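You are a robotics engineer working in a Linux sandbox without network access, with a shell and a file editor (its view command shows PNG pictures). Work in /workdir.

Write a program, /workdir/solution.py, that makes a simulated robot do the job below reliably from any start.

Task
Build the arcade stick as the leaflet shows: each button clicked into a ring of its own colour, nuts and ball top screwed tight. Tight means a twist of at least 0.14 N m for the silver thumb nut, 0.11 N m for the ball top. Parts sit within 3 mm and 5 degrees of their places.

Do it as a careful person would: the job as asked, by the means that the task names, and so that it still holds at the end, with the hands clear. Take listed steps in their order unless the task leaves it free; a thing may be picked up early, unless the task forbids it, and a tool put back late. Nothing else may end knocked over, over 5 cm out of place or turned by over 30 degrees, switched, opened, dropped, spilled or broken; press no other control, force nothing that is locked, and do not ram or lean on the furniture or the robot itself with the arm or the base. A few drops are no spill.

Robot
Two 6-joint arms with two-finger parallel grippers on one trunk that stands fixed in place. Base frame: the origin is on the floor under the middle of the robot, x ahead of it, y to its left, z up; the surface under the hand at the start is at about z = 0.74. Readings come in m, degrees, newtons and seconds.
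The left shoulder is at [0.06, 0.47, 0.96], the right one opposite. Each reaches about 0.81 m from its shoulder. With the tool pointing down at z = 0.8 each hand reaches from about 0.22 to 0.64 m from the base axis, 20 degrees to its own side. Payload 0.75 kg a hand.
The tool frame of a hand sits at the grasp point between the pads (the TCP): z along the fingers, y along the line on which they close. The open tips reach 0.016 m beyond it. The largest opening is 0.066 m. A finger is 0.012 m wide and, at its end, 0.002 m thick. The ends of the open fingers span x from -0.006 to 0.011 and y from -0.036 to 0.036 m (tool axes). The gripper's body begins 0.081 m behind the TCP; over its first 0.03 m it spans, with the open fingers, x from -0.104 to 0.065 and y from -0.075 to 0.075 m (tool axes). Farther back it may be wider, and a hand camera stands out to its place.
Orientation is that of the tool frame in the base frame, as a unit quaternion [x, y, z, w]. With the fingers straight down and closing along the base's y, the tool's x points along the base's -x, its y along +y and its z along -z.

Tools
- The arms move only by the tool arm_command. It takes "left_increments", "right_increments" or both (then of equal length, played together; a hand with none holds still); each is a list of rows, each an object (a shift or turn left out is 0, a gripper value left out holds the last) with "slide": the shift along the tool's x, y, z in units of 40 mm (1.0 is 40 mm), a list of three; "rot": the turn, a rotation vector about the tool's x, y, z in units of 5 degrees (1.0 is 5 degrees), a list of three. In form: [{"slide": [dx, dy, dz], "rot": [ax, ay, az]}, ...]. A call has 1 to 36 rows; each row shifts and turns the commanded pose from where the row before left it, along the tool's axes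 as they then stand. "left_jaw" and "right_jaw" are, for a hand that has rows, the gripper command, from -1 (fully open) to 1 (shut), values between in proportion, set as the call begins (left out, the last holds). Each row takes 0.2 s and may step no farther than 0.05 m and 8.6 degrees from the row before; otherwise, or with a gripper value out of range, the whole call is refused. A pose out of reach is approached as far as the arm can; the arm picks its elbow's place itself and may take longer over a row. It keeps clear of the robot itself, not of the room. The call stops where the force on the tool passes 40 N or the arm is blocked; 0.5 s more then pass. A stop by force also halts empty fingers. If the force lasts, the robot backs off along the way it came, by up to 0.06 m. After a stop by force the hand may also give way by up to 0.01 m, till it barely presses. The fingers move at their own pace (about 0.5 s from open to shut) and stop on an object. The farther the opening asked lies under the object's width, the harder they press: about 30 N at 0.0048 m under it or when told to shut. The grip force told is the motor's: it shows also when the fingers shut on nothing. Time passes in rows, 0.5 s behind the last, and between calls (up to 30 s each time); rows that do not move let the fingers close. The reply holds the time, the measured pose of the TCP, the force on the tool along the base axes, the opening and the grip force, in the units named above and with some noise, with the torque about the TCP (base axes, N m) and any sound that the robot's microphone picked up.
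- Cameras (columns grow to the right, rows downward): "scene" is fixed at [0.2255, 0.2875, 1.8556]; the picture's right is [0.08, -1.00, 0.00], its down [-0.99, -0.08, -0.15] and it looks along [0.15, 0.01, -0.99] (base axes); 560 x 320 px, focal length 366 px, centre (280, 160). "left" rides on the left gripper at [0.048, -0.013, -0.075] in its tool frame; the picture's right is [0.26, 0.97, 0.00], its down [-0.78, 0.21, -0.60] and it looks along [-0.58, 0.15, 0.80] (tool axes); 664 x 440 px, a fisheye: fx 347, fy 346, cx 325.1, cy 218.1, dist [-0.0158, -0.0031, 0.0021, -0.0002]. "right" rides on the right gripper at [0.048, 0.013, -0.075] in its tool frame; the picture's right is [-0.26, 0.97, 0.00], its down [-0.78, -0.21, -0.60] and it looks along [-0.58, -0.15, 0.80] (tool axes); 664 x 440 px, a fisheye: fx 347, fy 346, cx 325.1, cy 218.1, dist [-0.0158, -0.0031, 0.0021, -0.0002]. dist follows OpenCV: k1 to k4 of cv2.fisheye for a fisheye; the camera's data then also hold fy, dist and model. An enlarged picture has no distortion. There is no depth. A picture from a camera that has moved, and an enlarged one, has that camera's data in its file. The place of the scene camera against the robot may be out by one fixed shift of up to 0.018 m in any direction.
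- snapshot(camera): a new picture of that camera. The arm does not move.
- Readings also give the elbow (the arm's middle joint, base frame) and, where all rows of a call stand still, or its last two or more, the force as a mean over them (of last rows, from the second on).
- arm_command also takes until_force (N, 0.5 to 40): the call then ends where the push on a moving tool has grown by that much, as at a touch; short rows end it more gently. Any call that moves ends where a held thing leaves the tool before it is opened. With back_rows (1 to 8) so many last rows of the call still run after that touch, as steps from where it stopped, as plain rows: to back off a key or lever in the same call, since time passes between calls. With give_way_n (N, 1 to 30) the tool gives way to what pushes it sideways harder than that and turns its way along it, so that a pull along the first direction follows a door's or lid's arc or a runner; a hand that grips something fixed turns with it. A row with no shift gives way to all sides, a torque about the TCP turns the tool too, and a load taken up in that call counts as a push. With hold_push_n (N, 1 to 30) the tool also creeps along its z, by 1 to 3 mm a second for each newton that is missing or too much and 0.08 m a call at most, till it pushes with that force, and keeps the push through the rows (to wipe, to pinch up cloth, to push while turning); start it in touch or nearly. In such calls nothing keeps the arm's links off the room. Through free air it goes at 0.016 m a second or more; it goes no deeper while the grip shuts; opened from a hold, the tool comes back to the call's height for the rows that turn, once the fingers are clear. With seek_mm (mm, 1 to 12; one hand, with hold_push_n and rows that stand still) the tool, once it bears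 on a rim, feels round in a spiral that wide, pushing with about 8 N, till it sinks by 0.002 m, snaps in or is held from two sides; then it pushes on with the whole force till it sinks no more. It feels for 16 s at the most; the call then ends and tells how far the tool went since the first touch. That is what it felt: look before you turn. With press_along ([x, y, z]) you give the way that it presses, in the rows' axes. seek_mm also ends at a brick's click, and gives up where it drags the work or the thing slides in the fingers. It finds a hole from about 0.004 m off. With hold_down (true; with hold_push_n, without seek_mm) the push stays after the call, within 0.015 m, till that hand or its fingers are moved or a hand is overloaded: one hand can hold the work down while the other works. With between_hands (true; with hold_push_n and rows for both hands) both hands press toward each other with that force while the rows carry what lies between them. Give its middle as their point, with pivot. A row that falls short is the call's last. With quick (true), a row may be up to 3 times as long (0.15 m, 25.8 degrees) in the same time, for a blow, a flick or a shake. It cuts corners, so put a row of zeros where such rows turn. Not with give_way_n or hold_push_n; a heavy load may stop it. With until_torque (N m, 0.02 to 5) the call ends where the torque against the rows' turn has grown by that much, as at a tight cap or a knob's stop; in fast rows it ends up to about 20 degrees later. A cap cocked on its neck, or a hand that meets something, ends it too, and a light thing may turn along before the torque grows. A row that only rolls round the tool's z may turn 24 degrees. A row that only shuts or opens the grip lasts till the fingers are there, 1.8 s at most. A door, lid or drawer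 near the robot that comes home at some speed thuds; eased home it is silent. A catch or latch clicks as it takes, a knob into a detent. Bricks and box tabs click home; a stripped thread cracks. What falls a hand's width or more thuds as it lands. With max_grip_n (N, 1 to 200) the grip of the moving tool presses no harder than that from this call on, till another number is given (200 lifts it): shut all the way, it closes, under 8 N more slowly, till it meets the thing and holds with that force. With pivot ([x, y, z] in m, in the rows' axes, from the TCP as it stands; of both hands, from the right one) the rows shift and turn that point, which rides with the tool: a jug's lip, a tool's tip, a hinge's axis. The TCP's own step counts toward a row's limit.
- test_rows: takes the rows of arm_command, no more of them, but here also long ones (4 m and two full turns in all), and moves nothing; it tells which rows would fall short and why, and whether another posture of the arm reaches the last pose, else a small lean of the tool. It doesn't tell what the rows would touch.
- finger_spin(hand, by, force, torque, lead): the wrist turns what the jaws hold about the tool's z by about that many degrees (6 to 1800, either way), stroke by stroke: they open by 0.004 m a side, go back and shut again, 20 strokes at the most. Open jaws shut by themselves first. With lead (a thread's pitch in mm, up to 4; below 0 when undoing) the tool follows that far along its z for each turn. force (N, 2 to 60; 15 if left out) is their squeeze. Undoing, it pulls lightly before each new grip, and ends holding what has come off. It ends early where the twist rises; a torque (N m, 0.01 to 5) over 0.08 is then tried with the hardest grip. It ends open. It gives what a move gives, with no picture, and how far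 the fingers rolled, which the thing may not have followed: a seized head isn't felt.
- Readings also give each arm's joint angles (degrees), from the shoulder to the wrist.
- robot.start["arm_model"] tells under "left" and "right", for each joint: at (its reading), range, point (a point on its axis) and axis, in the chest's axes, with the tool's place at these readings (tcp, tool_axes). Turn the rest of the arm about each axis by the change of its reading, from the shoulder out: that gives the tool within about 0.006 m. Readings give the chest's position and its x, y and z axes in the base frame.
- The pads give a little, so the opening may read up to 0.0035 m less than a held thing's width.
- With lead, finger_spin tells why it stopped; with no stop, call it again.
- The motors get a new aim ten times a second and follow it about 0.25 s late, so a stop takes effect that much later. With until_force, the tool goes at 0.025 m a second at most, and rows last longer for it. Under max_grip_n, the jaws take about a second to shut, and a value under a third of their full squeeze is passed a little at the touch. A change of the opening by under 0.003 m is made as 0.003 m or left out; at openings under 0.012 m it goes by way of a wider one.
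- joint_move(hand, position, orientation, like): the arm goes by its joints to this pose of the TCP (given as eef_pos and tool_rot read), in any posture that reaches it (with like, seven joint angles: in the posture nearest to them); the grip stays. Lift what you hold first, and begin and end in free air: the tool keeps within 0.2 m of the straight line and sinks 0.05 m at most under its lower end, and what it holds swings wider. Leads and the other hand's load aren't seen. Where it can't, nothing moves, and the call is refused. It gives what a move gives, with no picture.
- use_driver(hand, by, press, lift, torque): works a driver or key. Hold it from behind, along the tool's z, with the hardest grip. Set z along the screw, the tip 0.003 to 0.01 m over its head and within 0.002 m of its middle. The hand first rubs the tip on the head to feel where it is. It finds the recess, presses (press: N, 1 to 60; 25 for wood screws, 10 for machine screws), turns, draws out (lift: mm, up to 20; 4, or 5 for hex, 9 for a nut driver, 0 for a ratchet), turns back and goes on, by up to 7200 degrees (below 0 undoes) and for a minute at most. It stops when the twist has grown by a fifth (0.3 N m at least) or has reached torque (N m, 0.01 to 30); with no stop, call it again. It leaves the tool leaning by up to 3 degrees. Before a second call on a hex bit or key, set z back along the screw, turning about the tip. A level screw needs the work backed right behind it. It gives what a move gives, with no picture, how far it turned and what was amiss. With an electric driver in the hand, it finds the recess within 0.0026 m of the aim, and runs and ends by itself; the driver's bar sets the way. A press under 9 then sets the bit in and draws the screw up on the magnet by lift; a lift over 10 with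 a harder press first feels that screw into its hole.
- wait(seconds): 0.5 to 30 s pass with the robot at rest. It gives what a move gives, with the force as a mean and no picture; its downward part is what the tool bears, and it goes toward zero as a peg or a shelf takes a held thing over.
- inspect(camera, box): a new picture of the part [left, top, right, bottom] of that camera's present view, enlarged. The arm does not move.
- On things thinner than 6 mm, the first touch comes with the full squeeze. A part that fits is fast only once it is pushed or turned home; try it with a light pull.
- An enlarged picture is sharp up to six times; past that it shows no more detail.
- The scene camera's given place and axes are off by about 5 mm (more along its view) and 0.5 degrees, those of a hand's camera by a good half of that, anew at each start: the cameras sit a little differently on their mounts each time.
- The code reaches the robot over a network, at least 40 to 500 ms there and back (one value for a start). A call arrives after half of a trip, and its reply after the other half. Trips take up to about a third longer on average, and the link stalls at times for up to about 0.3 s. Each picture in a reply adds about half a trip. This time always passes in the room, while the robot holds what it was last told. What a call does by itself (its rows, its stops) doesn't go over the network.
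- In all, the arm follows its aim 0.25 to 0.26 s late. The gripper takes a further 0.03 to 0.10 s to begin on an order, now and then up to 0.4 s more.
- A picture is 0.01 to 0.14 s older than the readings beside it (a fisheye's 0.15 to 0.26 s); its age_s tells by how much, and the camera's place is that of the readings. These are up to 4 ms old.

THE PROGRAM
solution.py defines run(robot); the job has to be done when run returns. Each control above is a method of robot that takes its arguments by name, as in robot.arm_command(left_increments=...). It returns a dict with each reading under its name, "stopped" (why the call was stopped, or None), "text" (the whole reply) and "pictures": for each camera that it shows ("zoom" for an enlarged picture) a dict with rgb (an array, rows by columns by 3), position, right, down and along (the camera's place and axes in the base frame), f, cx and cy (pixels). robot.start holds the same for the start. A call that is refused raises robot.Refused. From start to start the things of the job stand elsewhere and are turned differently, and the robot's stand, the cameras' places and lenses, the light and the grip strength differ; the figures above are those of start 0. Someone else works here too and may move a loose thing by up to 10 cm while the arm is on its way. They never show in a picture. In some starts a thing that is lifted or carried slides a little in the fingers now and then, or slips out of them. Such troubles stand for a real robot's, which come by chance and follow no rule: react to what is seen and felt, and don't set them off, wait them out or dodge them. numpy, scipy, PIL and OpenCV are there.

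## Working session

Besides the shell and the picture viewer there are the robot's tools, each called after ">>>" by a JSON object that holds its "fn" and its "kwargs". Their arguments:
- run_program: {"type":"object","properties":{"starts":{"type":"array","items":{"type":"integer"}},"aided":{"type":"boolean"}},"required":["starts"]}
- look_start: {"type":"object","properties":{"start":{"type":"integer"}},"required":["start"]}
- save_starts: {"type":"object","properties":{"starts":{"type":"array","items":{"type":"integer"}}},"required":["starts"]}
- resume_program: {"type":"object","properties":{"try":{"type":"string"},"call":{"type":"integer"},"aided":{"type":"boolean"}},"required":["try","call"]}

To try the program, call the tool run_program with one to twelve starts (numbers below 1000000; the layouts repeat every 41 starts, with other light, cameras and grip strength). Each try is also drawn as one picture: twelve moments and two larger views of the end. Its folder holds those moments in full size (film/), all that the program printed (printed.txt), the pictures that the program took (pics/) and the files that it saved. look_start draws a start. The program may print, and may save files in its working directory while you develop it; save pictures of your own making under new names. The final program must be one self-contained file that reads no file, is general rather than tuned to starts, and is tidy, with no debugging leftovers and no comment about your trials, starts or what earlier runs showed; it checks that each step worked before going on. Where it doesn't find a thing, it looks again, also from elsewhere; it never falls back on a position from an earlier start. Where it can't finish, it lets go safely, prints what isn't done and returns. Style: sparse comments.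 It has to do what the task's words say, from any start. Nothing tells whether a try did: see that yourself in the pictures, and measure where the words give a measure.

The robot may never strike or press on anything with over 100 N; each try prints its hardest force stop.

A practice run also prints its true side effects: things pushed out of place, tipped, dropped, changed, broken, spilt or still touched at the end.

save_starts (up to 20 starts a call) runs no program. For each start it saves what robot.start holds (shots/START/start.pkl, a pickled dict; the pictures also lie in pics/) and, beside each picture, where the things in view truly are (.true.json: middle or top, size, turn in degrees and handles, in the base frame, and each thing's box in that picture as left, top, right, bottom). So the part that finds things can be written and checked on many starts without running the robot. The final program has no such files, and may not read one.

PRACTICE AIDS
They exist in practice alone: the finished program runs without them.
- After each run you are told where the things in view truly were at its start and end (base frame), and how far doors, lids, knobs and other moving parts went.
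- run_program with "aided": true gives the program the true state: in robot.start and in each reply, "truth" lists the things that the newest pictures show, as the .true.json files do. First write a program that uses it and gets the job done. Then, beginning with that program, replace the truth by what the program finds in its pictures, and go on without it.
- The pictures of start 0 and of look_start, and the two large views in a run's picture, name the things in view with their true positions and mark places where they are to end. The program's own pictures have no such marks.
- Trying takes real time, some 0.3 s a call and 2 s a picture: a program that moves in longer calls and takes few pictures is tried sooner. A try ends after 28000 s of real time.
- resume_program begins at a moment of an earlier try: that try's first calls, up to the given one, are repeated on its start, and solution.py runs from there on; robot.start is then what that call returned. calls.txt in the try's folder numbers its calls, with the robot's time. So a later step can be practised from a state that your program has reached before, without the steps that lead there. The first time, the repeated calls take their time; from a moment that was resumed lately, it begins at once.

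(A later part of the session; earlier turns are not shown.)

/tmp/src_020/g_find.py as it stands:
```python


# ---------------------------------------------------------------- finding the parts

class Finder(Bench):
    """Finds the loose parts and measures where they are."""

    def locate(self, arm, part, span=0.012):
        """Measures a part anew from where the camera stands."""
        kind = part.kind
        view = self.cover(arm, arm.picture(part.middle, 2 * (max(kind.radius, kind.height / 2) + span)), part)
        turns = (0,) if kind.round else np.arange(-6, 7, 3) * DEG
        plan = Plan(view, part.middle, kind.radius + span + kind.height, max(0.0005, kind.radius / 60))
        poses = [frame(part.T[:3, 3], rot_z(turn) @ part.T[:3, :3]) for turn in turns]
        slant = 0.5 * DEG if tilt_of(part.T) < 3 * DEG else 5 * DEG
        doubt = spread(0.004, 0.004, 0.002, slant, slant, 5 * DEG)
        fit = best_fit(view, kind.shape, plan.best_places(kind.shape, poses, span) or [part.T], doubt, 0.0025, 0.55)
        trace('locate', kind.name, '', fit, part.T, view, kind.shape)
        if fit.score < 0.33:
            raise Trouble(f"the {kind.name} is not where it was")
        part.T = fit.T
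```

```bash
cd /workdir && cat src/g_find.py src/h_handle.py src/i_build.py
```

```text
# ---------------------------------------------------------------- finding the parts

def grown(mask, cells):
    return ndimage.binary_dilation(mask, iterations=cells)


class Finder(Bench):
    """Finds the loose parts, keeps their list up to date, and maps the heights of the bare mat and table."""

    def __init__(self, robot):
        super().__init__(robot)
        self.levels = np.full(Terrain.SIZE, np.nan)
        self.strangers = []

    def loose(self, kind=None, colour=None):
        held = [arm.held for arm in self.arms]
        return [part for part in self.parts if part.seat is None and part not in held
                and kind in (None, part.kind) and colour in (None, part.colour)]

    def missing(self):
        return [kind for kind, count in COUNTS.items() if sum(part.kind is kind for part in self.parts) < count]

    def on_bench(self, points):
        x, y, _ = np.moveaxis(apply(inv(self.site), points), -1, 0)
        return (x > -0.2) & (x < np.where((y > -0.31) & (y < 0.15), 0.228, 0.37)) & (np.abs(y) < 0.6)

    def level_at(self, spot):
        """The height of the bare ground that is nearest to a spot."""
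        for radius in np.arange(0.01, 0.08, 0.004):
            levels = self.levels[Terrain.index(spot + radius * ring(24))]
            if np.isfinite(levels).sum() > 12:
                return np.nanmedian(levels)
        return self.ground

    def notice(self, arm):
        """Takes a picture, forgets parts that are gone from it and adds those that are new; the view."""
        view = self.cover(arm, arm.picture())
        loose = [part for part in self.loose() if part.kind is not PANEL]
        view.blockers = [(fingers(arm.width, 1.5), arm.T), (CASE_BLOCK, self.case.T)] + [
            (part.kind.shape, part.T) for part in self.parts if part not in loose]
        height = view.eye[2] - self.ground
        plan = Plan(view, view.eye - UP * (height - 0.008), 1.2 * height, 0.0015)
        seen = plan.seen & self.on_bench(plan.points) & (unit(view.eye - plan.points)[..., 2] > 0.62)
        red, blue = np.moveaxis(arm.tints(plan.rgb), -1, 0)
        odd = ndimage.binary_fill_holes(((red > 0.105) | (red < -0.22) | (blue > 0.17)) & seen)
        self.map_ground(plan, seen, odd, blue < -0.14)
        known = np.zeros_like(odd)
        for part in loose:
            patch = plan.silhouette(part.kind.shape, part.T)
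            if patch.sum() > 40 and seen[patch].mean() > 0.6 and odd[patch & seen].mean() < 0.4:
                trace('gone', part.kind.name, part.middle)
                self.parts.remove(part)
            else:
                known |= patch
        self.sort_out(arm, plan, seen, odd & ~grown(known, 3))
        return view

    def map_ground(self, plan, seen, odd, table):
        light = np.clip(40 * np.log(plan.rgb.sum(-1) + 24), 0, 255).astype(np.uint8)
        busy = grown(odd | (light < cv2.medianBlur(light, 15) - 12), 1)
        self.levels[Terrain.index(plan.points[seen])] = np.where(busy, np.nan, self.ground - self.MAT * table)[seen]

    def sort_out(self, arm, plan, seen, odd):
        """Goes through the patches that no known part accounts for, the thickest first."""
        for _ in range(30):
            depth = ndimage.distance_transform_edt(odd) * plan.grain
            girth, peak = depth.max(), np.unravel_index(depth.argmax(), depth.shape)
            if girth < 0.0055:
                return
            cores = ndimage.label(depth > 0.7 * girth)[0]
            core = cores == cores[peak]
            patch = (ndimage.distance_transform_edt(~core) * plan.grain < girth) & odd
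            spot, odd = plan.points[core].mean(0), odd & ~grown(patch, 2)
            colour = colour_name(arm.tints(plan.rgb[patch]))
            kinds = [kind for kind in COUNTS if colour in kind.colours and 0.62 < girth / kind.girth < 1.6]
            dark = plan.rgb[patch].mean() < 0.5 * np.median(plan.rgb[grown(patch, 8) & ~patch].mean(-1))
            kinds = [kind for kind in kinds if not (kind is NUT and dark)]
            hidden = 1 - seen[grown(patch, 2) & ~patch].mean()
            tries = sum(norm(spot - other) < 0.01 for other in self.strangers)
            if not kinds or hidden > (0.9 if PANEL in kinds else 0.25) or tries > 1:
                continue
            spot[2] = self.level_at(spot)
            part = self.find_panel(arm, plan.view, spot) if PANEL in kinds else self.identify(arm, kinds, colour, spot)
            trace('patch', spot.round(3), 'girth %.1f' % (girth * 1e3), colour, 'dark' * int(dark), 'hidden %.2f' % hidden, '->', part and part.kind.name)
            if part is None:
                self.strangers.append(plan.points[core].mean(0))
                continue
            self.parts = [other for other in self.parts if other not in self.loose(part.kind)
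                          or COUNTS[part.kind] > 1 and norm(other.middle - part.middle) > 1.5 * part.kind.girth] + [part]
            odd &= ~grown(plan.silhouette(part.kind.shape, part.T), 3)

    def find_panel(self, arm, view, spot):
        if PANEL in self.missing():
            guess = frame([*spot[:2], self.ground + 0.02])
            fit = self.seek(self.cover(arm, view), PANEL.shape, guess, 0.11, np.arange(0, 360, 5) * DEG, 0.003)
            trace('panel', '', '', fit, guess, view, PANEL.shape)
            if fit.score > 0.5 and fit.count > 350:
                return Part(PANEL, frame(fit.T[:3, 3], rot_z(yaw_of(fit.T))) if tilt_of(fit.T) < 3 * DEG else fit.T)

    def identify(self, arm, kinds, colour, spot, span=0.016):
        """The part that a closer look at a spot shows, if it is of one of the kinds."""
        extent = max(max(kind.radius, kind.height / 2) for kind in kinds)
        view = self.cover(arm, arm.picture(spot + 0.01 * UP, 2 * (extent + span)))
        fits = [(self.fit_resting(view, kind, spot, span), kind) for kind in kinds]
        for fit, kind in fits: trace('  ident', kind.name, 'tilt %.0f' % (tilt_of(fit.T) / DEG), fit, frame(spot, fit.T[:3, :3]), view, kind.shape)
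        fit, kind = max(fits, key=lambda item: (item[0].score - 0.3) * item[0].count * item[1].shape.pitch)
        if fit.score > 0.42 and fit.count > 0.6 * len(kind.shape.outline(apply(inv(fit.T), view.eye))):
            return Part(kind, fit.T, colour)

    @staticmethod
    def fit_resting(view, kind, spot, span):
        """The best fit of a part that stands or lies within `span` of a spot."""
        plan = Plan(view, spot + 0.01 * UP, span + 1.3 * max(kind.radius, kind.height), max(0.0008, kind.radius / 35))
        spins = [0] if kind.round else np.arange(0, 360 / len(kind.turns), 6) * DEG
        upright = [rot_z(spin) for spin in spins]
        headings = np.arange(0, 360, 20 if kind.round else 8) * DEG
        tipped = [rot_z(heading) @ rot([tilt * DEG, 0, 0]) for tilt in kind.tilts
                  for heading in headings[:1 if tilt == 180 else None]]
        fits = []
        for turns, slant in ((upright, 0.5 * DEG), (tipped, 10 * DEG))[:1 + bool(tipped)]:
            poses = [kind.resting(spot, R) for R in turns]
            doubt = spread(0.005, 0.005, 0.006, slant, slant, 10 * DEG)
            starts = plan.best_places(kind.shape, poses, span, 3 + len(turns) // 30) or poses[:1]
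            fits.append(best_fit(view, kind.shape, starts, doubt, 0.0035, 0.55, 3))
        return max(fits, key=lambda fit: fit.score - 0.07 * (fit is not fits[0]))

    def survey(self, enough, near):
        """Looks over the bench, from a point outward and then once more from other places, till it has seen enough."""
        for distance, shift in ((0.3, 0.0), (0.23, 0.02)):
            spots = apply(self.site, grid(np.arange(-0.18, 0.36, 0.04) + shift, np.arange(-0.56, 0.57, 0.04), [0]))
            spots, self.strangers = spots[self.on_bench(spots)], []
            while not enough():
                spots = spots[self.terrain(0.002).heights[Terrain.index(spots)] < self.ground + 0.02]
                if not len(spots):
                    break
                apart = np.linalg.norm(spots[:, None] - spots, axis=-1)
                x, y, _ = np.abs(apply(inv(self.site), spots)).T
                worth = (apart < 0.35 * distance) @ np.where((x < 0.2) & (y < 0.46), 1, 0.15)
                best = np.argmax(np.log(worth) - np.linalg.norm(spots - near, axis=1) / 0.2)
                near, done = spots[best], apart[best] < 0.045
                arm = self.nearer_arm(near)
                if self.look_at(arm, near, distance):
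                    view = self.notice(arm)
                    clear = np.mean([view.sees(spots + 0.035 * side) for side in ring(8)], 0) > 0.7
                    done |= clear & view.sees(spots) & (unit(view.eye - spots)[:, 2] > 0.72)
                trace('survey', arm.hand, apply(inv(self.site), near).round(2), 'left', (~done).sum(), [k.name for k in self.missing()])
                spots = spots[~done]

    def measure(self, arm, part, span=0.012):
        """Fits a part anew from where the camera stands."""
        kind = part.kind
        view = self.cover(arm, arm.picture(part.middle, 2 * (max(kind.radius, kind.height / 2) + span)), part)
        turns = (0,) if kind.round else np.arange(-6, 7, 3) * DEG
        plan = Plan(view, part.middle, kind.radius + span + kind.height, max(0.0005, kind.radius / 60))
        poses = [frame(part.T[:3, 3], rot_z(turn) @ part.T[:3, :3]) for turn in turns]
        slant = 0.5 * DEG if tilt_of(part.T) < 3 * DEG else 5 * DEG
        doubt = spread(0.004, 0.004, 0.003, slant, slant, 5 * DEG)
        fit = best_fit(view, kind.shape, plan.best_places(kind.shape, poses, span) or [part.T], doubt, 0.0025, 0.55)
        trace('locate', kind.name, '', fit, part.T, view, kind.shape)
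        return fit


# ---------------------------------------------------------------- taking and setting down

def backed(T, distance):
    return T @ frame([0, 0, -distance])


class Handler(Finder):
    """Takes parts up, hands them on over the mat where one arm cannot do the whole way, and seats them."""

    def easiest(self, arm, kind, pose, tool, width, terrains, rise=0.0):
        """Of the turns in which a part looks alike, the one that suits a tool's frame best: cost, pose and opening."""
        poses = pose @ kind.turns
        tools = poses @ tool
        above = tools + frame(rise * UP) - np.eye(4)
        spare = np.min([arm.spare_reach(T) for T in (tools, above, backed(tools, 0.02))], 0)
        outward = unit((pose[:3, 3] - arm.chain.shoulder) * [1, 1, 0])
        lean, roll = np.arccos(np.clip([-tools[:, 2, 2], -tools[:, :3, 0] @ outward], -1, 1))
        costs = lean / (12 * DEG) + np.maximum(0.03 - spare, 0) / 0.012 + (roll / (130 * DEG)) ** 4
        costs[(spare < 0.005) | (lean > 60 * DEG)] = np.inf
        plays = (0.0035,) if width == BUTTON.grasps[0].width else (0.006, 0.0035)
        best = np.inf, None, None
        for k in np.argsort(costs):
            for penalty, (play, terrain) in enumerate(itertools.product(plays, terrains)):
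                if costs[k] + penalty >= best[0]:
                    break
                opening = min(width + 2 * play, arm.OPEN)
                body = hand_points(opening)
                if all(terrain.clearance(apply(T, body)) > 0 for T in (tools[k], backed(tools[k], 0.025))):
                    q = arm.geometry.joints(tools[k], spare=0.005)
                    if q is not None and abs(q[3]) < 75 * DEG and abs(q[5]) < 165 * DEG:
                        cost = costs[k] + penalty + (4 if rise else 1) * max(arm.strain(q, kind.mass), 0)
                        best = min(best, (cost, poses[k], opening), key=lambda option: option[0])
                    break
        return best

    def terrains(self, part):
        ground = min(self.ground, apply(part.T, part.kind.corners)[:, 2].min())
        return [self.terrain(margin, part, ground) for margin in (0.006, 0.002)]

    def costs(self, kind, choices, pose, terrains, rise=0.0):
        """What each choice of an arm and a grasp would cost for a part in a pose."""
        return np.array([self.easiest(arm, kind, pose, grasp.T, grasp.width, terrains, rise)[0] + grasp.slanted
                         if not rise or grasp in kind.grasps else np.inf for arm, grasp in choices])

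    def resting_places(self, part):
        """Free spots on the mat, for the part standing and, if it has fallen over, also lying."""
        kind, terrain, places = part.kind, self.terrain(0.02, part), []
        spots = grid(np.arange(-0.15, 0.16, 0.05), np.arange(-0.38, 0.39, 0.04), [-0.002])
        standing = [frame(p, rot_z(turn * DEG)) for p in spots for turn in range(0, 180, 180 if kind.round else 45)]
        lying = [frame(p + kind.radius * UP, rot_z(turn * DEG) @ rot_y(90 * DEG)) @ frame(-kind.height / 2 * UP)
                 for p in spots for turn in range(0, 360, 45) if tilt_of(part.T) > 100 * DEG]
        for poses in (standing, lying):
            free = [self.case.T @ T for T in poses if np.abs(apply(T, kind.corners)[:, 0]).max() < 0.175
                    and terrain.clearance(apply(self.case.T @ T, kind.shape.samples[::3, :3])) > -0.003]
            for y, count in ((0, 24), (0.4, 12), (-0.4, 12)):
                free.sort(key=lambda T: norm(T[:2, 3] - [0.3, y]))
                places, free = places + free[:count], free[count:]
        return places

    def next_move(self, part, goal, rise, fussy):
        """The arm, its grasp and the place for the first move on the easiest route to the goal."""
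        kind, terrains, relay = part.kind, self.terrains(part), 3.0
        for offered in (kind.grasps, kind.grasps + kind.makeshift):
            choices = list(itertools.product(self.arms, offered))
            start = self.costs(kind, choices, part.T, terrains)
            if start.min() < (3 if kind.round else 8) and tilt_of(part.T) < 25 * DEG:
                break
        end = fussy * self.costs(kind, choices, goal, terrains, rise)
        if tilt_of(part.T) < 100 * DEG:
            useful = np.isfinite(start) | np.isfinite(end)
            choices, start, end = list(itertools.compress(choices, useful)), start[useful], end[useful]
        places, tables, rest = [goal], [end], np.zeros(1)
        if len(choices) and not (start + end).min() < start.min() + end.min() + relay:
            places += self.resting_places(part)
            tables = np.array([end] + [self.costs(kind, choices, place, terrains) for place in places[1:]])
            moves = (tables[:, None] + tables[None]).min(-1) + relay
            rest = np.r_[0, np.full(len(places) - 1, np.inf)]
            for _ in range(3):
                rest = np.minimum(rest, (moves + rest).min(1))
        total = start + np.array(tables) + rest[:, None]
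        if not np.isfinite(total).any():
            raise Trouble(f"the {kind.name} cannot be brought to its place")
        place, choice = np.unravel_index(total.argmin(), total.shape)
        trace('route', kind.name, choices[choice][0].hand, (rotvec(choices[choice][1].T[:3, :3] @ DOWN) / DEG).round(), places[place][:3, 3], 'relay' * bool(place), total.min())
        return *choices[choice], places[place]

    def take(self, arm, part, grasp):
        """Picks a part up; False if a closer look shows that the grasp does not suit."""
        kind = part.kind
        for attempt in range(3):
            _, pose, opening = self.easiest(arm, kind, part.T, grasp.T, grasp.width, self.terrains(part))
            if pose is None:
                return False
            tool = pose @ grasp.T
            top = apply(part.T, kind.corners)[:, 2].max() if kind is not LEVER else part.middle[2]
            hover = arm.within_reach(backed(tool, (top + 0.034 - tool[2, 3]) / -tool[2, 2]))
            miss = gap(hover, arm.T)
            if attempt and norm(miss[:3]) < 0.012 and norm(miss[3:]) < 20 * DEG:
                break
            self.travel(arm, hover, arm.OPEN)
            self.locate(arm, part)
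        arm.go(hover, opening=opening)
        pads = frame(grasp.pad)
        arm.settle(backed(tool, 0.008) @ pads, pads, 0.0015, 0.003)
        arm.settle(tool @ pads, pads, 0.001, 0.0015)
        trace('grasp', gap(arm.T, tool), 'opening', opening)
        arm.set_fingers(0.0)
        trace('width', arm.width)
        if not -0.005 < arm.width - grasp.width < 0.002 + 0.003 * grasp.slanted:
            self.let_go(arm, opening)
            raise Trouble(f"the fingers missed the {kind.name}")
        arm.held, arm.grasp, arm.grip = part, grasp, inv(arm.T) @ pose
        arm.grip[1, 3] -= apply(arm.grip, grasp.touch)[1]
        self.hoist(arm)
        self.check_grip(arm, arm.picture())
        return True

    def hoist(self, arm):
        """Lifts the held part clear. Where the shoulder stalls under it, the elbow lifts and the wrist curls it in."""
        if arm.strain(arm.q, arm.load) < 0.3:
            arm.rise(0.009)
            return arm.go(arm.within_reach(lifted(arm.T, 0.012)), stride=0.008)
        body, before = arm.body(), arm.q
        arm.glide(before + (BEND - ELBOW) * min(before[2] - 20 * DEG, 16 * DEG) - SHOULDER * DEG, 6, push=0)
        for _ in range(16):
            q, points = arm.q, apply(arm.T, body)
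            if arm.strain(q, arm.load) < 0 or arm.stopped:
                break
            stalled, before = q[1] > before[1] - 0.6 * DEG, q
            terrain = self.terrain(0.008, ground=min(points[:, 2].min() - 0.008, self.ground + 0.07))
            room = min(terrain.clearance(points), 0.008) - 0.001
            steps = [((ELBOW - BEND) * flex + BEND * curl) * DEG for flex in range(-4, 15, 2)
                     for curl in ((0, 4, 8, 12) if stalled else (0, 4))]
            steps = [step for step in steps if (q + step)[4] < 123 * DEG and (q + step)[2] > 17 * DEG
                     and terrain.clearance(apply(arm.geometry.tool(q + step, arm.load), body)) > room]
            step = min(steps, key=lambda step: arm.strain(q + step, arm.load), default=0)
            arm.glide(np.where(SHOULDER, q - (1.2 if stalled else 3) * DEG, arm.aim + step), 4, push=0)
            trace('hoist', (arm.q / DEG)[[1, 2, 4]].round(1), arm.strain(arm.q, arm.load), arm.T[2, 3])

    def check_grip(self, arm, view):
        """Measures how the part sits between the fingers."""
        part, R = arm.held, block_diag(arm.T[:3, :3], arm.T[:3, :3])
        if arm.width < arm.grasp.width - 0.006:
            raise Trouble(f"the {part.kind.name} slipped out")
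        del self.cover(arm, view, part).blockers[1:]
        doubt = R @ spread(0.002, 0.0005, 0.002, 1.5 * DEG, 4 * DEG, 1.5 * DEG) @ R.T
        fit = best_fit(view, part.kind.shape, [arm.T @ arm.grip], doubt, 0.003, 0.55)
        trace('grip', part.kind.name, '', fit, arm.T @ arm.grip, view, part.kind.shape)
        if fit.score > 0.35 and not arm.grasp.slanted:
            arm.grip = inv(arm.T) @ fit.T

    def let_go(self, arm, opening):
        """Opens the fingers a little, draws back till there is room, and opens them wide."""
        if arm.held:
            arm.held.T = arm.T @ arm.grip
        arm.held = None
        arm.relax()
        arm.set_fingers(opening)
        terrain, clear = self.terrain(0.004), arm.within_reach(backed(arm.T, 0.025))
        while terrain.clearance(apply(clear, hand_points(arm.OPEN))) < 0.008 and clear[2, 3] < arm.T[2, 3] + 0.1:
            clear = arm.within_reach(lifted(clear, 0.01))
        arm.go(arm.within_reach(backed(arm.T, 0.025)), clear, stride=0.012)
        arm.set_fingers(arm.OPEN)

    def carry(self, arm, place, rise):
        """Carries the held part to `rise` over a place; the place, turned to suit, and the opening for letting go."""
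        part, terrains = arm.held, self.terrains(arm.held)
        for tool, allowance in itertools.product((inv(arm.grip), arm.grasp.T), (0, 0.002)):
            _, pose, opening = self.easiest(arm, part.kind, lifted(place, allowance), tool, arm.grasp.width, terrains, rise)
            if pose is not None:
                self.travel(arm, arm.within_reach(lifted(pose, rise) @ inv(arm.grip)))
                return lifted(pose, -allowance), opening
        raise Trouble(f"the {part.kind.name} sits badly in the hand")

    def set_down(self, arm, place):
        pose, opening = self.carry(arm, place, 0.015)
        self.check_grip(arm, arm.picture())
        arm.settle(lifted(pose, 0.004 + 0.008 * arm.grasp.slanted), arm.grip, 0.003, 0.003)
        arm.press(pose @ inv(arm.grip), 2)
        self.let_go(arm, opening)

    def fetch(self, part, goal, rise, fussy=1.0):
        """Takes a part into the hand that can bring it to its goal."""
        for _ in range(7):
            arm, grasp, place = self.next_move(part, goal, rise, fussy)
            if self.take(arm, part, grasp):
                if place is goal:
                    return arm
                self.set_down(arm, place)
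        raise Trouble(f"the {part.kind.name} did not get near its place")

    def offer(self, arm, seat, entry, pose):
        """Lowers the part to just over its guide, steered by what the camera sees of both; where it has to go."""
        case, doubt = self.case.T, spread(1.5 * MM, 1.5 * MM, 1.2 * MM, 0.2 * DEG, 0.2 * DEG, 0.4 * DEG)
        turn = inv(case @ seat)[:3, :3] @ pose[:3, :3]
        for height in (0.014, 0.006, None):
            view = arm.picture()
            self.check_grip(arm, view)
            case, doubt = self.track_case(arm, view, case, doubt)
            pose = case @ seat @ frame(R=turn)
            if height and (arm.T @ arm.grip)[2, 3] > pose[2, 3] + entry + height + 0.003:
                arm.go(lifted(pose, entry + height) @ inv(arm.grip), stride=0.012)
        if not arm.settle(lifted(pose, entry + 0.006), arm.grip, 0.004, 0.0035, arm.held.kind.reach):
            raise Trouble(f"the {arm.held.kind.name} could not be lined up")
        return pose

    def sink(self, arm, pose, level, free):
        """Lowers the part, down to a level by the shoulder alone, till it bears on something; its height then."""
        aim = None
        for _ in range(14):
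            height = (arm.T @ arm.grip)[2, 3] - pose[2, 3]
            trace('   sink', gap(arm.T @ arm.grip, pose), arm.lift - free)
            if arm.pressed is not None and arm.lift - free > 4.5 or arm.stopped or height < -0.004:
                break
            if aim is None and height > level - 0.0025:
                arm.dip(height - level + 0.0035)
            else:
                aim = (height if aim is None else aim) - np.clip(height + 0.002, 0.003, 0.006)
                arm.follow(arm.way([lifted(pose, aim) @ inv(arm.grip)], 0.004, q=arm.pressed), 0, 0)
        return height

    def insert(self, arm, pose, entry, catch, home):
        """Taps round the likeliest spots till the part goes into its guide and sinks to less than `home` over its seat."""
        spots = grid(*[np.arange(-4.5, 4.6, 0.3) * MM] * 2)
        apart = np.linalg.norm(spots[:, None] - spots, axis=-1)
        prior = np.exp(-0.5 * (np.linalg.norm(spots, axis=1) / 0.0008) ** 2) + 0.03 * (np.linalg.norm(spots, axis=1) < 0.003)
        belief, level, centre, free = prior, entry, np.zeros(2), arm.lift
        for _ in range(16):
            aim = centre + spots[np.argmax(1 / (1 + (apart / catch) ** 4) @ belief)]
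            target = nudged(pose, np.r_[aim, 0, 0, 0, 0])
            landing = aim + arm.line_up(lifted(target, level), arm.grip, 0.45 * catch, arm.held.kind.reach)
            trace('tap', aim * 1e3, landing * 1e3)
            height = self.sink(arm, target, level, free)
            if height < home:
                return target
            if height < level - 0.004:
                belief, centre, catch = prior, aim, 0.0008
            else:
                belief = belief * (1 - 0.9 / (1 + (np.linalg.norm(centre + spots - landing, axis=1) / catch) ** 4))
            level = height + 0.0005
            for _ in range(4):
                height = (arm.T @ arm.grip)[2, 3] - pose[2, 3]
                if height < level + 0.0015:
                    arm.rise(level + 0.004 - height)
        raise Trouble(f"the {arm.held.kind.name} did not go in")


# ---------------------------------------------------------------- the job

class Place:
    """Where a part belongs in the case's axes (mm). It is brought to `short` above that; from there, `entry` is the
    height at which it meets its guide, `rise` the one to come in at, `catch` how far the guide may be missed, and
    `home` the height under which it has gone in."""

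    def __init__(self, kind, at, z, entry, rise, catch, home, short=0.0, yaw=0, fussy=1.0):
        self.kind, self.fussy, self.colour, self.part = kind, fussy, None, None
        self.seat = frame(np.array([*at, z]) * MM, rot_z(yaw * DEG))
        self.stop = lifted(self.seat, short * MM)
        self.entry, self.rise, self.catch, self.home = np.array([entry, rise, catch, home]) * MM


def leaflet():
    """The places in the order of the leaflet's steps."""
    return [Place(BOARD, BOARD_SEAT, 7.7, 7.3, 55, 1.1, 3.5, yaw=90),
            Place(WEIGHT, WEIGHT_SEAT, FLOOR, 6, 58, 1.6, 2.8, yaw=90),
            Place(LEVER, SHAFT, FLOOR, 12, 58, 1.8, 5),
            Place(PANEL, (0, 0), RIM, 16, 58, 1.1, 5),
            *[Place(NUT, at, PANEL_TOP, 6, 20, 1.6, 3, short=6, fussy=3) for at in STUDS],
            *[Place(BUTTON, at, PANEL_TOP - 20.4, 20.4, 34, 2.5, 10) for at in RINGS],
            Place(WASHER, SHAFT, PANEL_TOP, 38, 51, 1.8, 3, short=5),
            Place(SLEEVE, SHAFT, PANEL_TOP + 3, 40, 54, 1.8, 4),
            Place(BALL, SHAFT, PANEL_TOP + 32, 5, 20, 1.6, 3, short=6, fussy=3)]


class Builder(Handler):
    """Builds the parts in, one place after the other."""

    def bring(self, part, place):
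        arm = self.fetch(part, self.case.T @ place.stop, place.rise, place.fussy)
        pose, opening = self.carry(arm, self.case.T @ place.stop, place.rise)
        pose = self.offer(arm, place.stop, place.entry, pose)
        pose = self.insert(arm, pose, place.entry, place.catch, place.home)
        return arm, pose @ inv(place.stop) @ place.seat, opening

    def click(self, arm, pose):
        """Presses the held button harder and harder till it snaps in."""
        for push in range(16, 61, 5):
            if "snap" in arm.heard:
                return
            if arm.stopped or arm.lift > 33:
                break
            arm.press(pose @ inv(arm.grip), push)
            trace('  press', push, arm.lift, gap(arm.T @ arm.grip, pose))
        raise Trouble("a button did not click in")

    def regrip(self, arm, middle, squeeze):
        """Opens the fingers, rolls the hand back and grips again round a point on the screw's axis."""
        arm.relax()
        arm.set_fingers(arm.grasp.width + 0.012)
        arm.turn(-160 * DEG - arm.chain.side * arm.q[5])
        arm.settle(frame(middle, arm.T[:3, :3]), frame(arm.grasp.pad), 0.0012, 0.0018)
        arm.set_fingers(0.0, max_grip_n=squeeze)
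```

```bash
cd /workdir && cat dev/logged.py dev/t_survey2.py dev/t_1.py dev/build.sh dev/core.py; cat dev/mock.py | head -120
```

```text
import pickle, time, traceback
np.set_printoptions(precision=4, suppress=True, linewidth=170)
_U=np.array([1e3,1e3,1e3,57.296,57.296,57.296])
def trace(*a):
    """dev only: logs a line; a Fit is shown against the pose after it, and drawn if a view and a shape follow"""
    out=[]; a=list(a)
    while a:
        x=a.pop(0)
        if isinstance(x,Fit):
            T0=a.pop(0); out.append('%.2f/%d %s'%(x.score,x.count,(gap(x.T,T0)*_U).round(1)))
            if a and isinstance(a[0],View):
                v,sh=a.pop(0),a.pop(0); out.append('pic%d'%LOG.pics)
                LOG.fits.append(dict(tag=out[0],call=LOG.pics,T=x.T,T0=T0,cam=v.T,score=x.score,uv=visible_edges(v,sh,x.T)[1].astype('f4'),posture=v.posture,what=str(out[1]),**({'tool':v.blockers[0][1]} if v.blockers else {})))
        elif isinstance(x,np.ndarray) and x.shape==(6,): out.append(str((x*_U).round(1)))
        elif isinstance(x,float): out.append('%.4g'%x)
        elif x!='' if isinstance(x,str) else True: out.append(str(x))
    print('%4d %4.0fs'%(len(LOG.log),LOG.time),*out)
class Logged:
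    def __init__(s,robot):
        s.robot=robot; s.start=robot.start; s.Refused=robot.Refused; s.log=[]; s.extra={}; s.fits=[]; s.time=0; s.pics=0; s.first=0; s.truth=robot.start.get('truth')
    def __getattr__(s,name):
        def call(**k):
            r=getattr(s.robot,name)(**k)
            s.log.append((name,k,{a:b for a,b in r.items() if a not in('pictures',)},{c:{a:b for a,b in p.items() if a!='rgb'} for c,p in r.get('pictures',{}).items()}))
            s.text=r['text']; s.time=r.get('time',s.time); s.truth=r.get('truth',s.truth)
            if r.get('pictures'): s.pics=len(s.log)
            odd={a:b for a,b in r.items() if b and not a.startswith(('left_','right_','chest','left joints','right joints')) and a not in('pictures','text','time','truth','arm_model')}
            if odd: trace('   >',name,odd)
            return r
        return call
    def save(s):
        pickle.dump(s.log,open('log.pkl','wb')); pickle.dump(s.extra,open('extra.pkl','wb')); pickle.dump(s.start,open('start.pkl','wb')); pickle.dump(s.fits,open('fits.pkl','wb'))
class _P(pickle.Pickler):
    def persistent_id(s,o):
        if o is LOG: return 'LOG'
        if isinstance(o,(type,Kind,Shape)): return next((k for k,v in globals().items() if v is o),None)
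class _Q(pickle.Unpickler):
    def persistent_load(s,k): return globals()[k]
def checkpoint(*state):
    _P(open('state%d.pkl'%(len(LOG.log)+LOG.first),'wb')).dump(state); trace('checkpoint',len(LOG.log)+LOG.first)
def restore(run,call):
    LOG.first=call; return _Q(open('/workdir/runs/%s/state%d.pkl'%(run,call),'rb')).load()
def run(robot):
    import sys
    r=Logged(robot); t=time.time(); out=sys.stdout; sys.stdout=open('log.txt','w',buffering=1); r.say=lambda *a:print(*a,file=out)
    globals()['LOG']=r
    try: test(r)
    except Exception: print(traceback.format_exc()); r.say(traceback.format_exc()[-300:])
    finally: sys.stdout=out; r.save(); print('real %.0f s, sim %.0f s'%(time.time()-t,r.time))
KINDS={'steel weight':WEIGHT,'encoder board':BOARD,'lever unit':LEVER,'button panel':PANEL,'dust washer':WASHER,'shaft sleeve':SLEEVE,'silver thumb nut':NUT,'arcade button':BUTTON,'ball top':BALL}
def true_parts(truth,shift=np.zeros(3)):
    out=[]
    for t in truth:
        k=next((v for n,v in KINDS.items() if n in t['name']),None)
        if k is None: continue
        yaw=(t['yaw']+90*(k is PANEL))*DEG
        p=Part(k,frame(np.array(t['centre'])-k.height/2*UP+shift,rot_z(0 if k.round else yaw)),t['name'].split()[0] if k is BUTTON else None); p.tilt=t['tilt']; out.append(p)
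    return out
def compare(b,truth):
    PP=np.array([t['centre'] for t in LOG.start['truth'] if t['name']=='button panel'][0]); PC=PP+[.035,-.300,0]; PC[2]=.750; shift=b.site[:3,3]-PC; trace('shift',shift*1e3)
    T=true_parts(truth,shift)
    for p in b.parts:
        t=min((t for t in T if t.kind is p.kind),key=lambda t:norm(t.middle-p.middle),default=None); d=t and (p.middle-t.middle)*1e3
        trace('PART',p.kind.name,p.colour,'tilt %.0f'%(tilt_of(p.T)/DEG),'z %.1f'%((apply(p.T,p.kind.corners)[:,2].min()-b.ground)*1e3),*((d.round(1),t.colour,t.tilt) if t and norm(d)<30 else (p.middle.round(3),'no truth')))
def test(robot):
    b=Finder(robot); b.find_case()
    for arm in b.arms[::-1]: b.calibrate(arm)
    checkpoint(b)
    b.survey(lambda:not b.missing(),apply(b.site,[0,.3,0])); checkpoint(b)
    for arm in b.arms: b.travel(arm,None)
    robot.snapshot(camera='scene'); compare(b,robot.truth); robot.say('missing',[k.name for k in b.missing()])
def setup(robot):
    b=Builder(robot); L,R=b.arms
    b.find_case(); b.calibrate(L)
    PP=np.array([t['centre'] for t in robot.start['truth'] if t['name']=='button panel'][0]); PC=PP+[.035,-.300,0]; PC[2]=.750
    shift=b.case.T[:3,3]-PC; trace('case',gap(b.case.T,frame(PC)))
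    b.parts=true_parts(robot.start['truth'],shift)
    b.calibrate(R); trace('case',gap(b.case.T,frame(PC))); b.shift=b.case.T[:3,3]-PC
    b.travel(L,None); b.travel(R,None); b.places=leaflet()
    for p,c in zip(b.places[8:16],'red red yellow yellow green green blue blue'.split()): p.colour=c
    return b
def refresh(b):
    LOG.snapshot(camera='scene'); fitted=[p for p in b.parts if p.seat is not None]
    b.parts=fitted+[p for p in true_parts(LOG.truth,b.shift) if abs(apply(inv(b.case.T),p.middle)[:2]/[.08,.13]).max()>1]
def get(b,place):
    for k in range(3):
        try:
            refresh(b); goal=b.case.T@place.seat
            part=min((p for p in b.parts if p.kind is place.kind and p.seat is None and (p.tilt<5 or not p.kind.round) and p.colour==place.colour),key=lambda p:norm(p.middle-goal[:3,3]))
            for a in b.arms: a.heard=''
            return b.bring(part,place)
        except Trouble as e:
            trace('trouble',e)
            if any(a.held for a in b.arms) or k==2: raise
def done(b,place,arm,pose,opening):
    part=arm.held; b.let_go(arm,opening); part.T=pose
    try: b.locate(arm,part)
    except Trouble as e: trace('trouble',e)
    trace('placed',gap(part.T,pose)); part.T=pose; part.seat=place.seat
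def spin(b,arm,pose):
    total=0; tilt=np.arccos(-arm.T[2,2]); trace('tilt',tilt/DEG)
    for stroke in range(12):
        q=arm.q[5]; arm.turn(160*DEG-arm.chain.side*arm.aim[5],push=2); total+=abs(arm.q[5]-q)
        trace('stroke',total/DEG,'twist',arm.twist,'lag',(arm.aim[5]-arm.q[5])/DEG,'lift',arm.lift,gap(arm.T@frame(arm.grasp.pad),pose)[:3]*1e3,arm.width,arm.reply[arm.hand+'_gripper_force'])
        middle=pose[:3,3]+UP*(arm.grasp.touch[2]+.0015+.006*np.sin(tilt)+.0007*max(0,7-total/360/DEG))
        tight=arm.twist>.1
        b.regrip(arm,middle,10)
        if tight: break
    return middle
def test(robot):
    b=setup(robot); L,R=b.arms; P=b.places
    for place in P[:4]: done(b,place,*get(b,place)); checkpoint(b)
    x=arm,pose,opening=get(b,P[7]); middle=spin(b,arm,pose); checkpoint(b,x,middle)
    for squeeze in(10,16,200):
        b.regrip(arm,middle,squeeze); out=[]
        for k in range(10): arm.turn(3*DEG,push=0); out.append('%.2f/%.1f'%(arm.twist,(arm.aim[5]-arm.q[5])/DEG))
        arm.turn(30*DEG,push=0); trace('steps',squeeze,*out,arm.twist)
    done(b,P[7],*x)
    for place in(P[8],P[12]):
        x=get(b,place); b.click(*x[:2]); done(b,place,*x)
    checkpoint(b)
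    for place in P[16:18]: done(b,place,*get(b,place))
    b.travel(L,None); b.travel(R,None); robot.snapshot(camera='scene'); checkpoint(b)
#!/bin/bash
# build.sh [test file]: concatenates src (and a dev test) into solution.py
cd /workdir; cat src/[a-y]_*.py > solution.py
if [ -n "$1" ]; then cat dev/logged.py "$1" >> solution.py; else cat src/z_*.py >> solution.py; fi
python3 -m py_compile solution.py && wc -l solution.py
import glob as _g
for _f in sorted(_g.glob('/workdir/src/[a-y]_*.py')):
    exec(compile(open(_f).read(),_f,'exec'))
def trace(*a): pass
import sys; sys.path.insert(0,'/workdir/dev')
from util import *
from mont import mont
def camT(c): return frame(c['position'],Rotation.from_matrix(np.c_[c['right'],c['down'],c['along']]).as_matrix())
def draw(view,items,k=1,gamma=0.7):
    im=(255*(view.rgb/255.)**gamma).astype('u1'); im=cv2.resize(im,None,fx=k,fy=k,interpolation=cv2.INTER_CUBIC)
    for i,(sh,T) in enumerate(items):
        _,uv,_,_=visible_edges(view,sh,T)
        for u in uv: cv2.circle(im,tuple(np.round(((u+0.5)*k-0.5)*16).astype(int)),14,[(255,0,255),(0,255,255),(255,255,0)][i%3],-1,cv2.LINE_AA,4)
    return im
def shots(run):
    """(file, hand, picture, last readings) for each picture of an old-style log"""
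    L=pickle.load(open(f'/workdir/runs/{run}/log.pkl','rb'))
    F=[f for f in sorted(glob.glob(f'/workdir/runs/{run}/pics/*.png')) if '/000_' not in f]; out=[]
    for n,k,r,p in L:
        if 'left_eef_pos' in r: last=r
        if n in('inspect','snapshot'): f=F[len(out)]; out.append((f,k['camera'],load(f),last))
    return out
def toolT(r,h): return frame(r[h+'_eef_pos'],Rotation.from_quat(r[h+'_tool_rot']).as_matrix())
U=np.array([1e3,1e3,1e3,57.296,57.296,57.296])
class Replay:
    """Arms for a logged run; view(i) gives picture i under the present calibration."""
    def __init__(s,run):
        s.S=shots(run); f=f'/workdir/runs/{run}/start.pkl'
        import os
        s.start=pickle.load(open(f if os.path.exists(f) else f'/workdir/shots/{run.split("start")[1]}/start.pkl','rb'))
        s.arms={h:Arm(s,h) for h in HANDS}; s.cal=Calibration([a.geometry for a in s.arms.values()])
    def snapshot(s,camera): return {'pictures':{camera:s.pic}}
    def view(s,i):
        f,h,s.pic,r=s.S[i]; a=s.arms[h]; a.note(r); v=a.picture(); v.arm=a; v.file=f; return v
def tri(obs):
    A=np.zeros((3,3)); b=np.zeros(3)
    for v,uv in obs: d=v.rays(np.array(uv,float)-0.5); P=np.eye(3)-np.outer(d,d); A+=P; b+=P@v.eye
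    X=np.linalg.solve(A,b); return X,max(norm(np.cross(X-v.eye,v.rays(np.array(uv,float)-0.5))) for v,uv in obs)*1e3
_cache={}
def runlog(run):
    if run not in _cache:
        d=_g.glob('/workdir/runs/'+run)[0]; L=pickle.load(open(d+'/log.pkl','rb'))
        F=sorted((f for f in _g.glob(d+'/pics/*.png') if '/000_' not in f),key=lambda f:int(f.split('/')[-1].split('_')[0]))
        _cache[run]=L,dict(zip([i+1 for i,x in enumerate(L) if x[3]],F)),pickle.load(open(d+'/fits.pkl','rb'))
    return _cache[run]
def fitview(run,x):
    """the view of a traced fit, with the fingers as blockers"""
    L,F,_=runlog(run); c=x['call']; hand=L[c-1][1]['camera']; v=View(load(F[c]),x['cam'])
    v.width=next(r[hand+'_gripper_width'] for _,_,r,_ in L[c-1::-1] if hand+'_gripper_width' in r); v.hand=hand; v.posture=x['posture']
    if 'tool' in x: v.tool=x['tool']; v.blockers=[(fingers(v.width,.7),v.tool)]
    return v
def resid(view,shape,T,k=1.5,reach=4):
    """edge samples coloured: green found, red off (drawn with their offset x5), blue no contrast"""
    im=cv2.resize((255*(view.rgb/255.)**.7).astype('u1'),None,fx=k,fy=k,interpolation=cv2.INTER_CUBIC)
    _,uv,n,pol=visible_edges(view,shape,T); off,con=view.edges_across(uv,n,reach,pol)
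    j=(np.clip((con-.06)/.35,0,1)/(1+(off/1.5)**2)**2).argmax(1); o=off[np.arange(len(j)),j]; c=con[np.arange(len(j)),j]
    P=lambda u:tuple(np.round(((u+.5)*k-.5)*16).astype(int))
    for u,m,a,b in zip(uv,n,o,c):
        col=(0,90,255) if b<.12 else (0,255,0) if abs(a)<.5 else (255,0,0)
        cv2.circle(im,P(u),20,col,-1,cv2.LINE_AA,4)
        if b>=.12: cv2.line(im,P(u),P(u+5*a*m),col,1,cv2.LINE_AA,4)
    return im
"""Kinematic stand-in for the robot with blind fits, to catch slips in the code before a real try."""
import sys,pickle,numpy as np,os
from scipy.spatial.transform import Rotation
exec(compile(open('/workdir/solution.py').read(),'solution.py','exec'))
class Mock:
    Refused=RuntimeError
    def __init__(s,n):
        s.start=pickle.load(open(f'/workdir/runs/011_start{n}/start.pkl','rb')); s.T={h:tool_frame(s.start,h) for h in HANDS}; s.M={h:inv(s.T[h])@camera_frame(s.start['pictures'][h]) for h in HANDS}; s.t=0; s.w={h:.066 for h in HANDS}
    def reply(s):
        r={k:v for k,v in s.start.items() if k not in('pictures','arm_model')}; r.update(stopped=None,text='',time=s.t)
        for h in HANDS: r[h+'_eef_pos']=s.T[h][:3,3].tolist(); r[h+'_tool_rot']=Rotation.from_matrix(s.T[h][:3,:3]).as_quat().tolist(); r[h+'_gripper_width']=s.w[h]; r[h+'_joint angles']=np.insert(Chain(s.start,h).inverse(s.T[h])/DEG,2,0).tolist()
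        return r
    def arm_command(s,**k):
        s.t+=.6
        for h in HANDS:
            if h+'_jaw' in k: s.w[h]=(1-k[h+'_jaw'])*.033 or WIDTH[0]
            for w in k.get(h+'_increments',[]): s.T[h]=s.T[h]@frame(np.array(w.get('slide',[0,0,0]))*.04,rot(np.array(w.get('rot',[0,0,0]))*5*DEG)); s.t+=.2
        return s.reply()
    def snapshot(s,camera,key=None):
        p=dict(s.start['pictures'][camera])
        if camera in HANDS: C=s.T[camera]@s.M[camera]; p.update(position=C[:3,3],right=C[:3,0],down=C[:3,1],along=C[:3,2])
        return {'pictures':{key or camera:p},'text':''}
    def inspect(s,camera,box): return s.snapshot(camera,'zoom')
    def __getattr__(s,n): return lambda **k: s.reply()
m=Mock(int(sys.argv[1])); WIDTH=[.02]
PC=np.array([t['centre'] for t in m.start['truth'] if t['name']=='button panel'][0])+[.035,-.3,-.022]
def fit_shape(view,shape,T,cov,reach,prior=None): return Fit(T,np.diag([1e8]*3+[1e6]*3),.9,300)
def best_fit(view,shape,starts,*a): return fit_shape(view,shape,starts[0],0,0)
Plan.best_places=lambda s,shape,poses,span,count=3:[frame(PC) if shape is CASE else poses[len(poses)//2]]
if "Handler" in globals(): _take=Handler.take
def take(s,arm,part,g): WIDTH[0]=g.width-.001; return _take(s,arm,part,g)
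if "Handler" in globals(): Handler.take=take
if "Handler" in globals(): Handler.sink=lambda s,arm,pose,level,free:(arm.go(pose@inv(arm.grip)),0.)[1]
Arm.LOAD_FRICTION=Arm.LOAD_FRICTION*0; Arm.FRICTION=Arm.FRICTION*1e-3; Arm.DROOP=Arm.DROOP*0
os.chdir('/tmp'); run(m)
```

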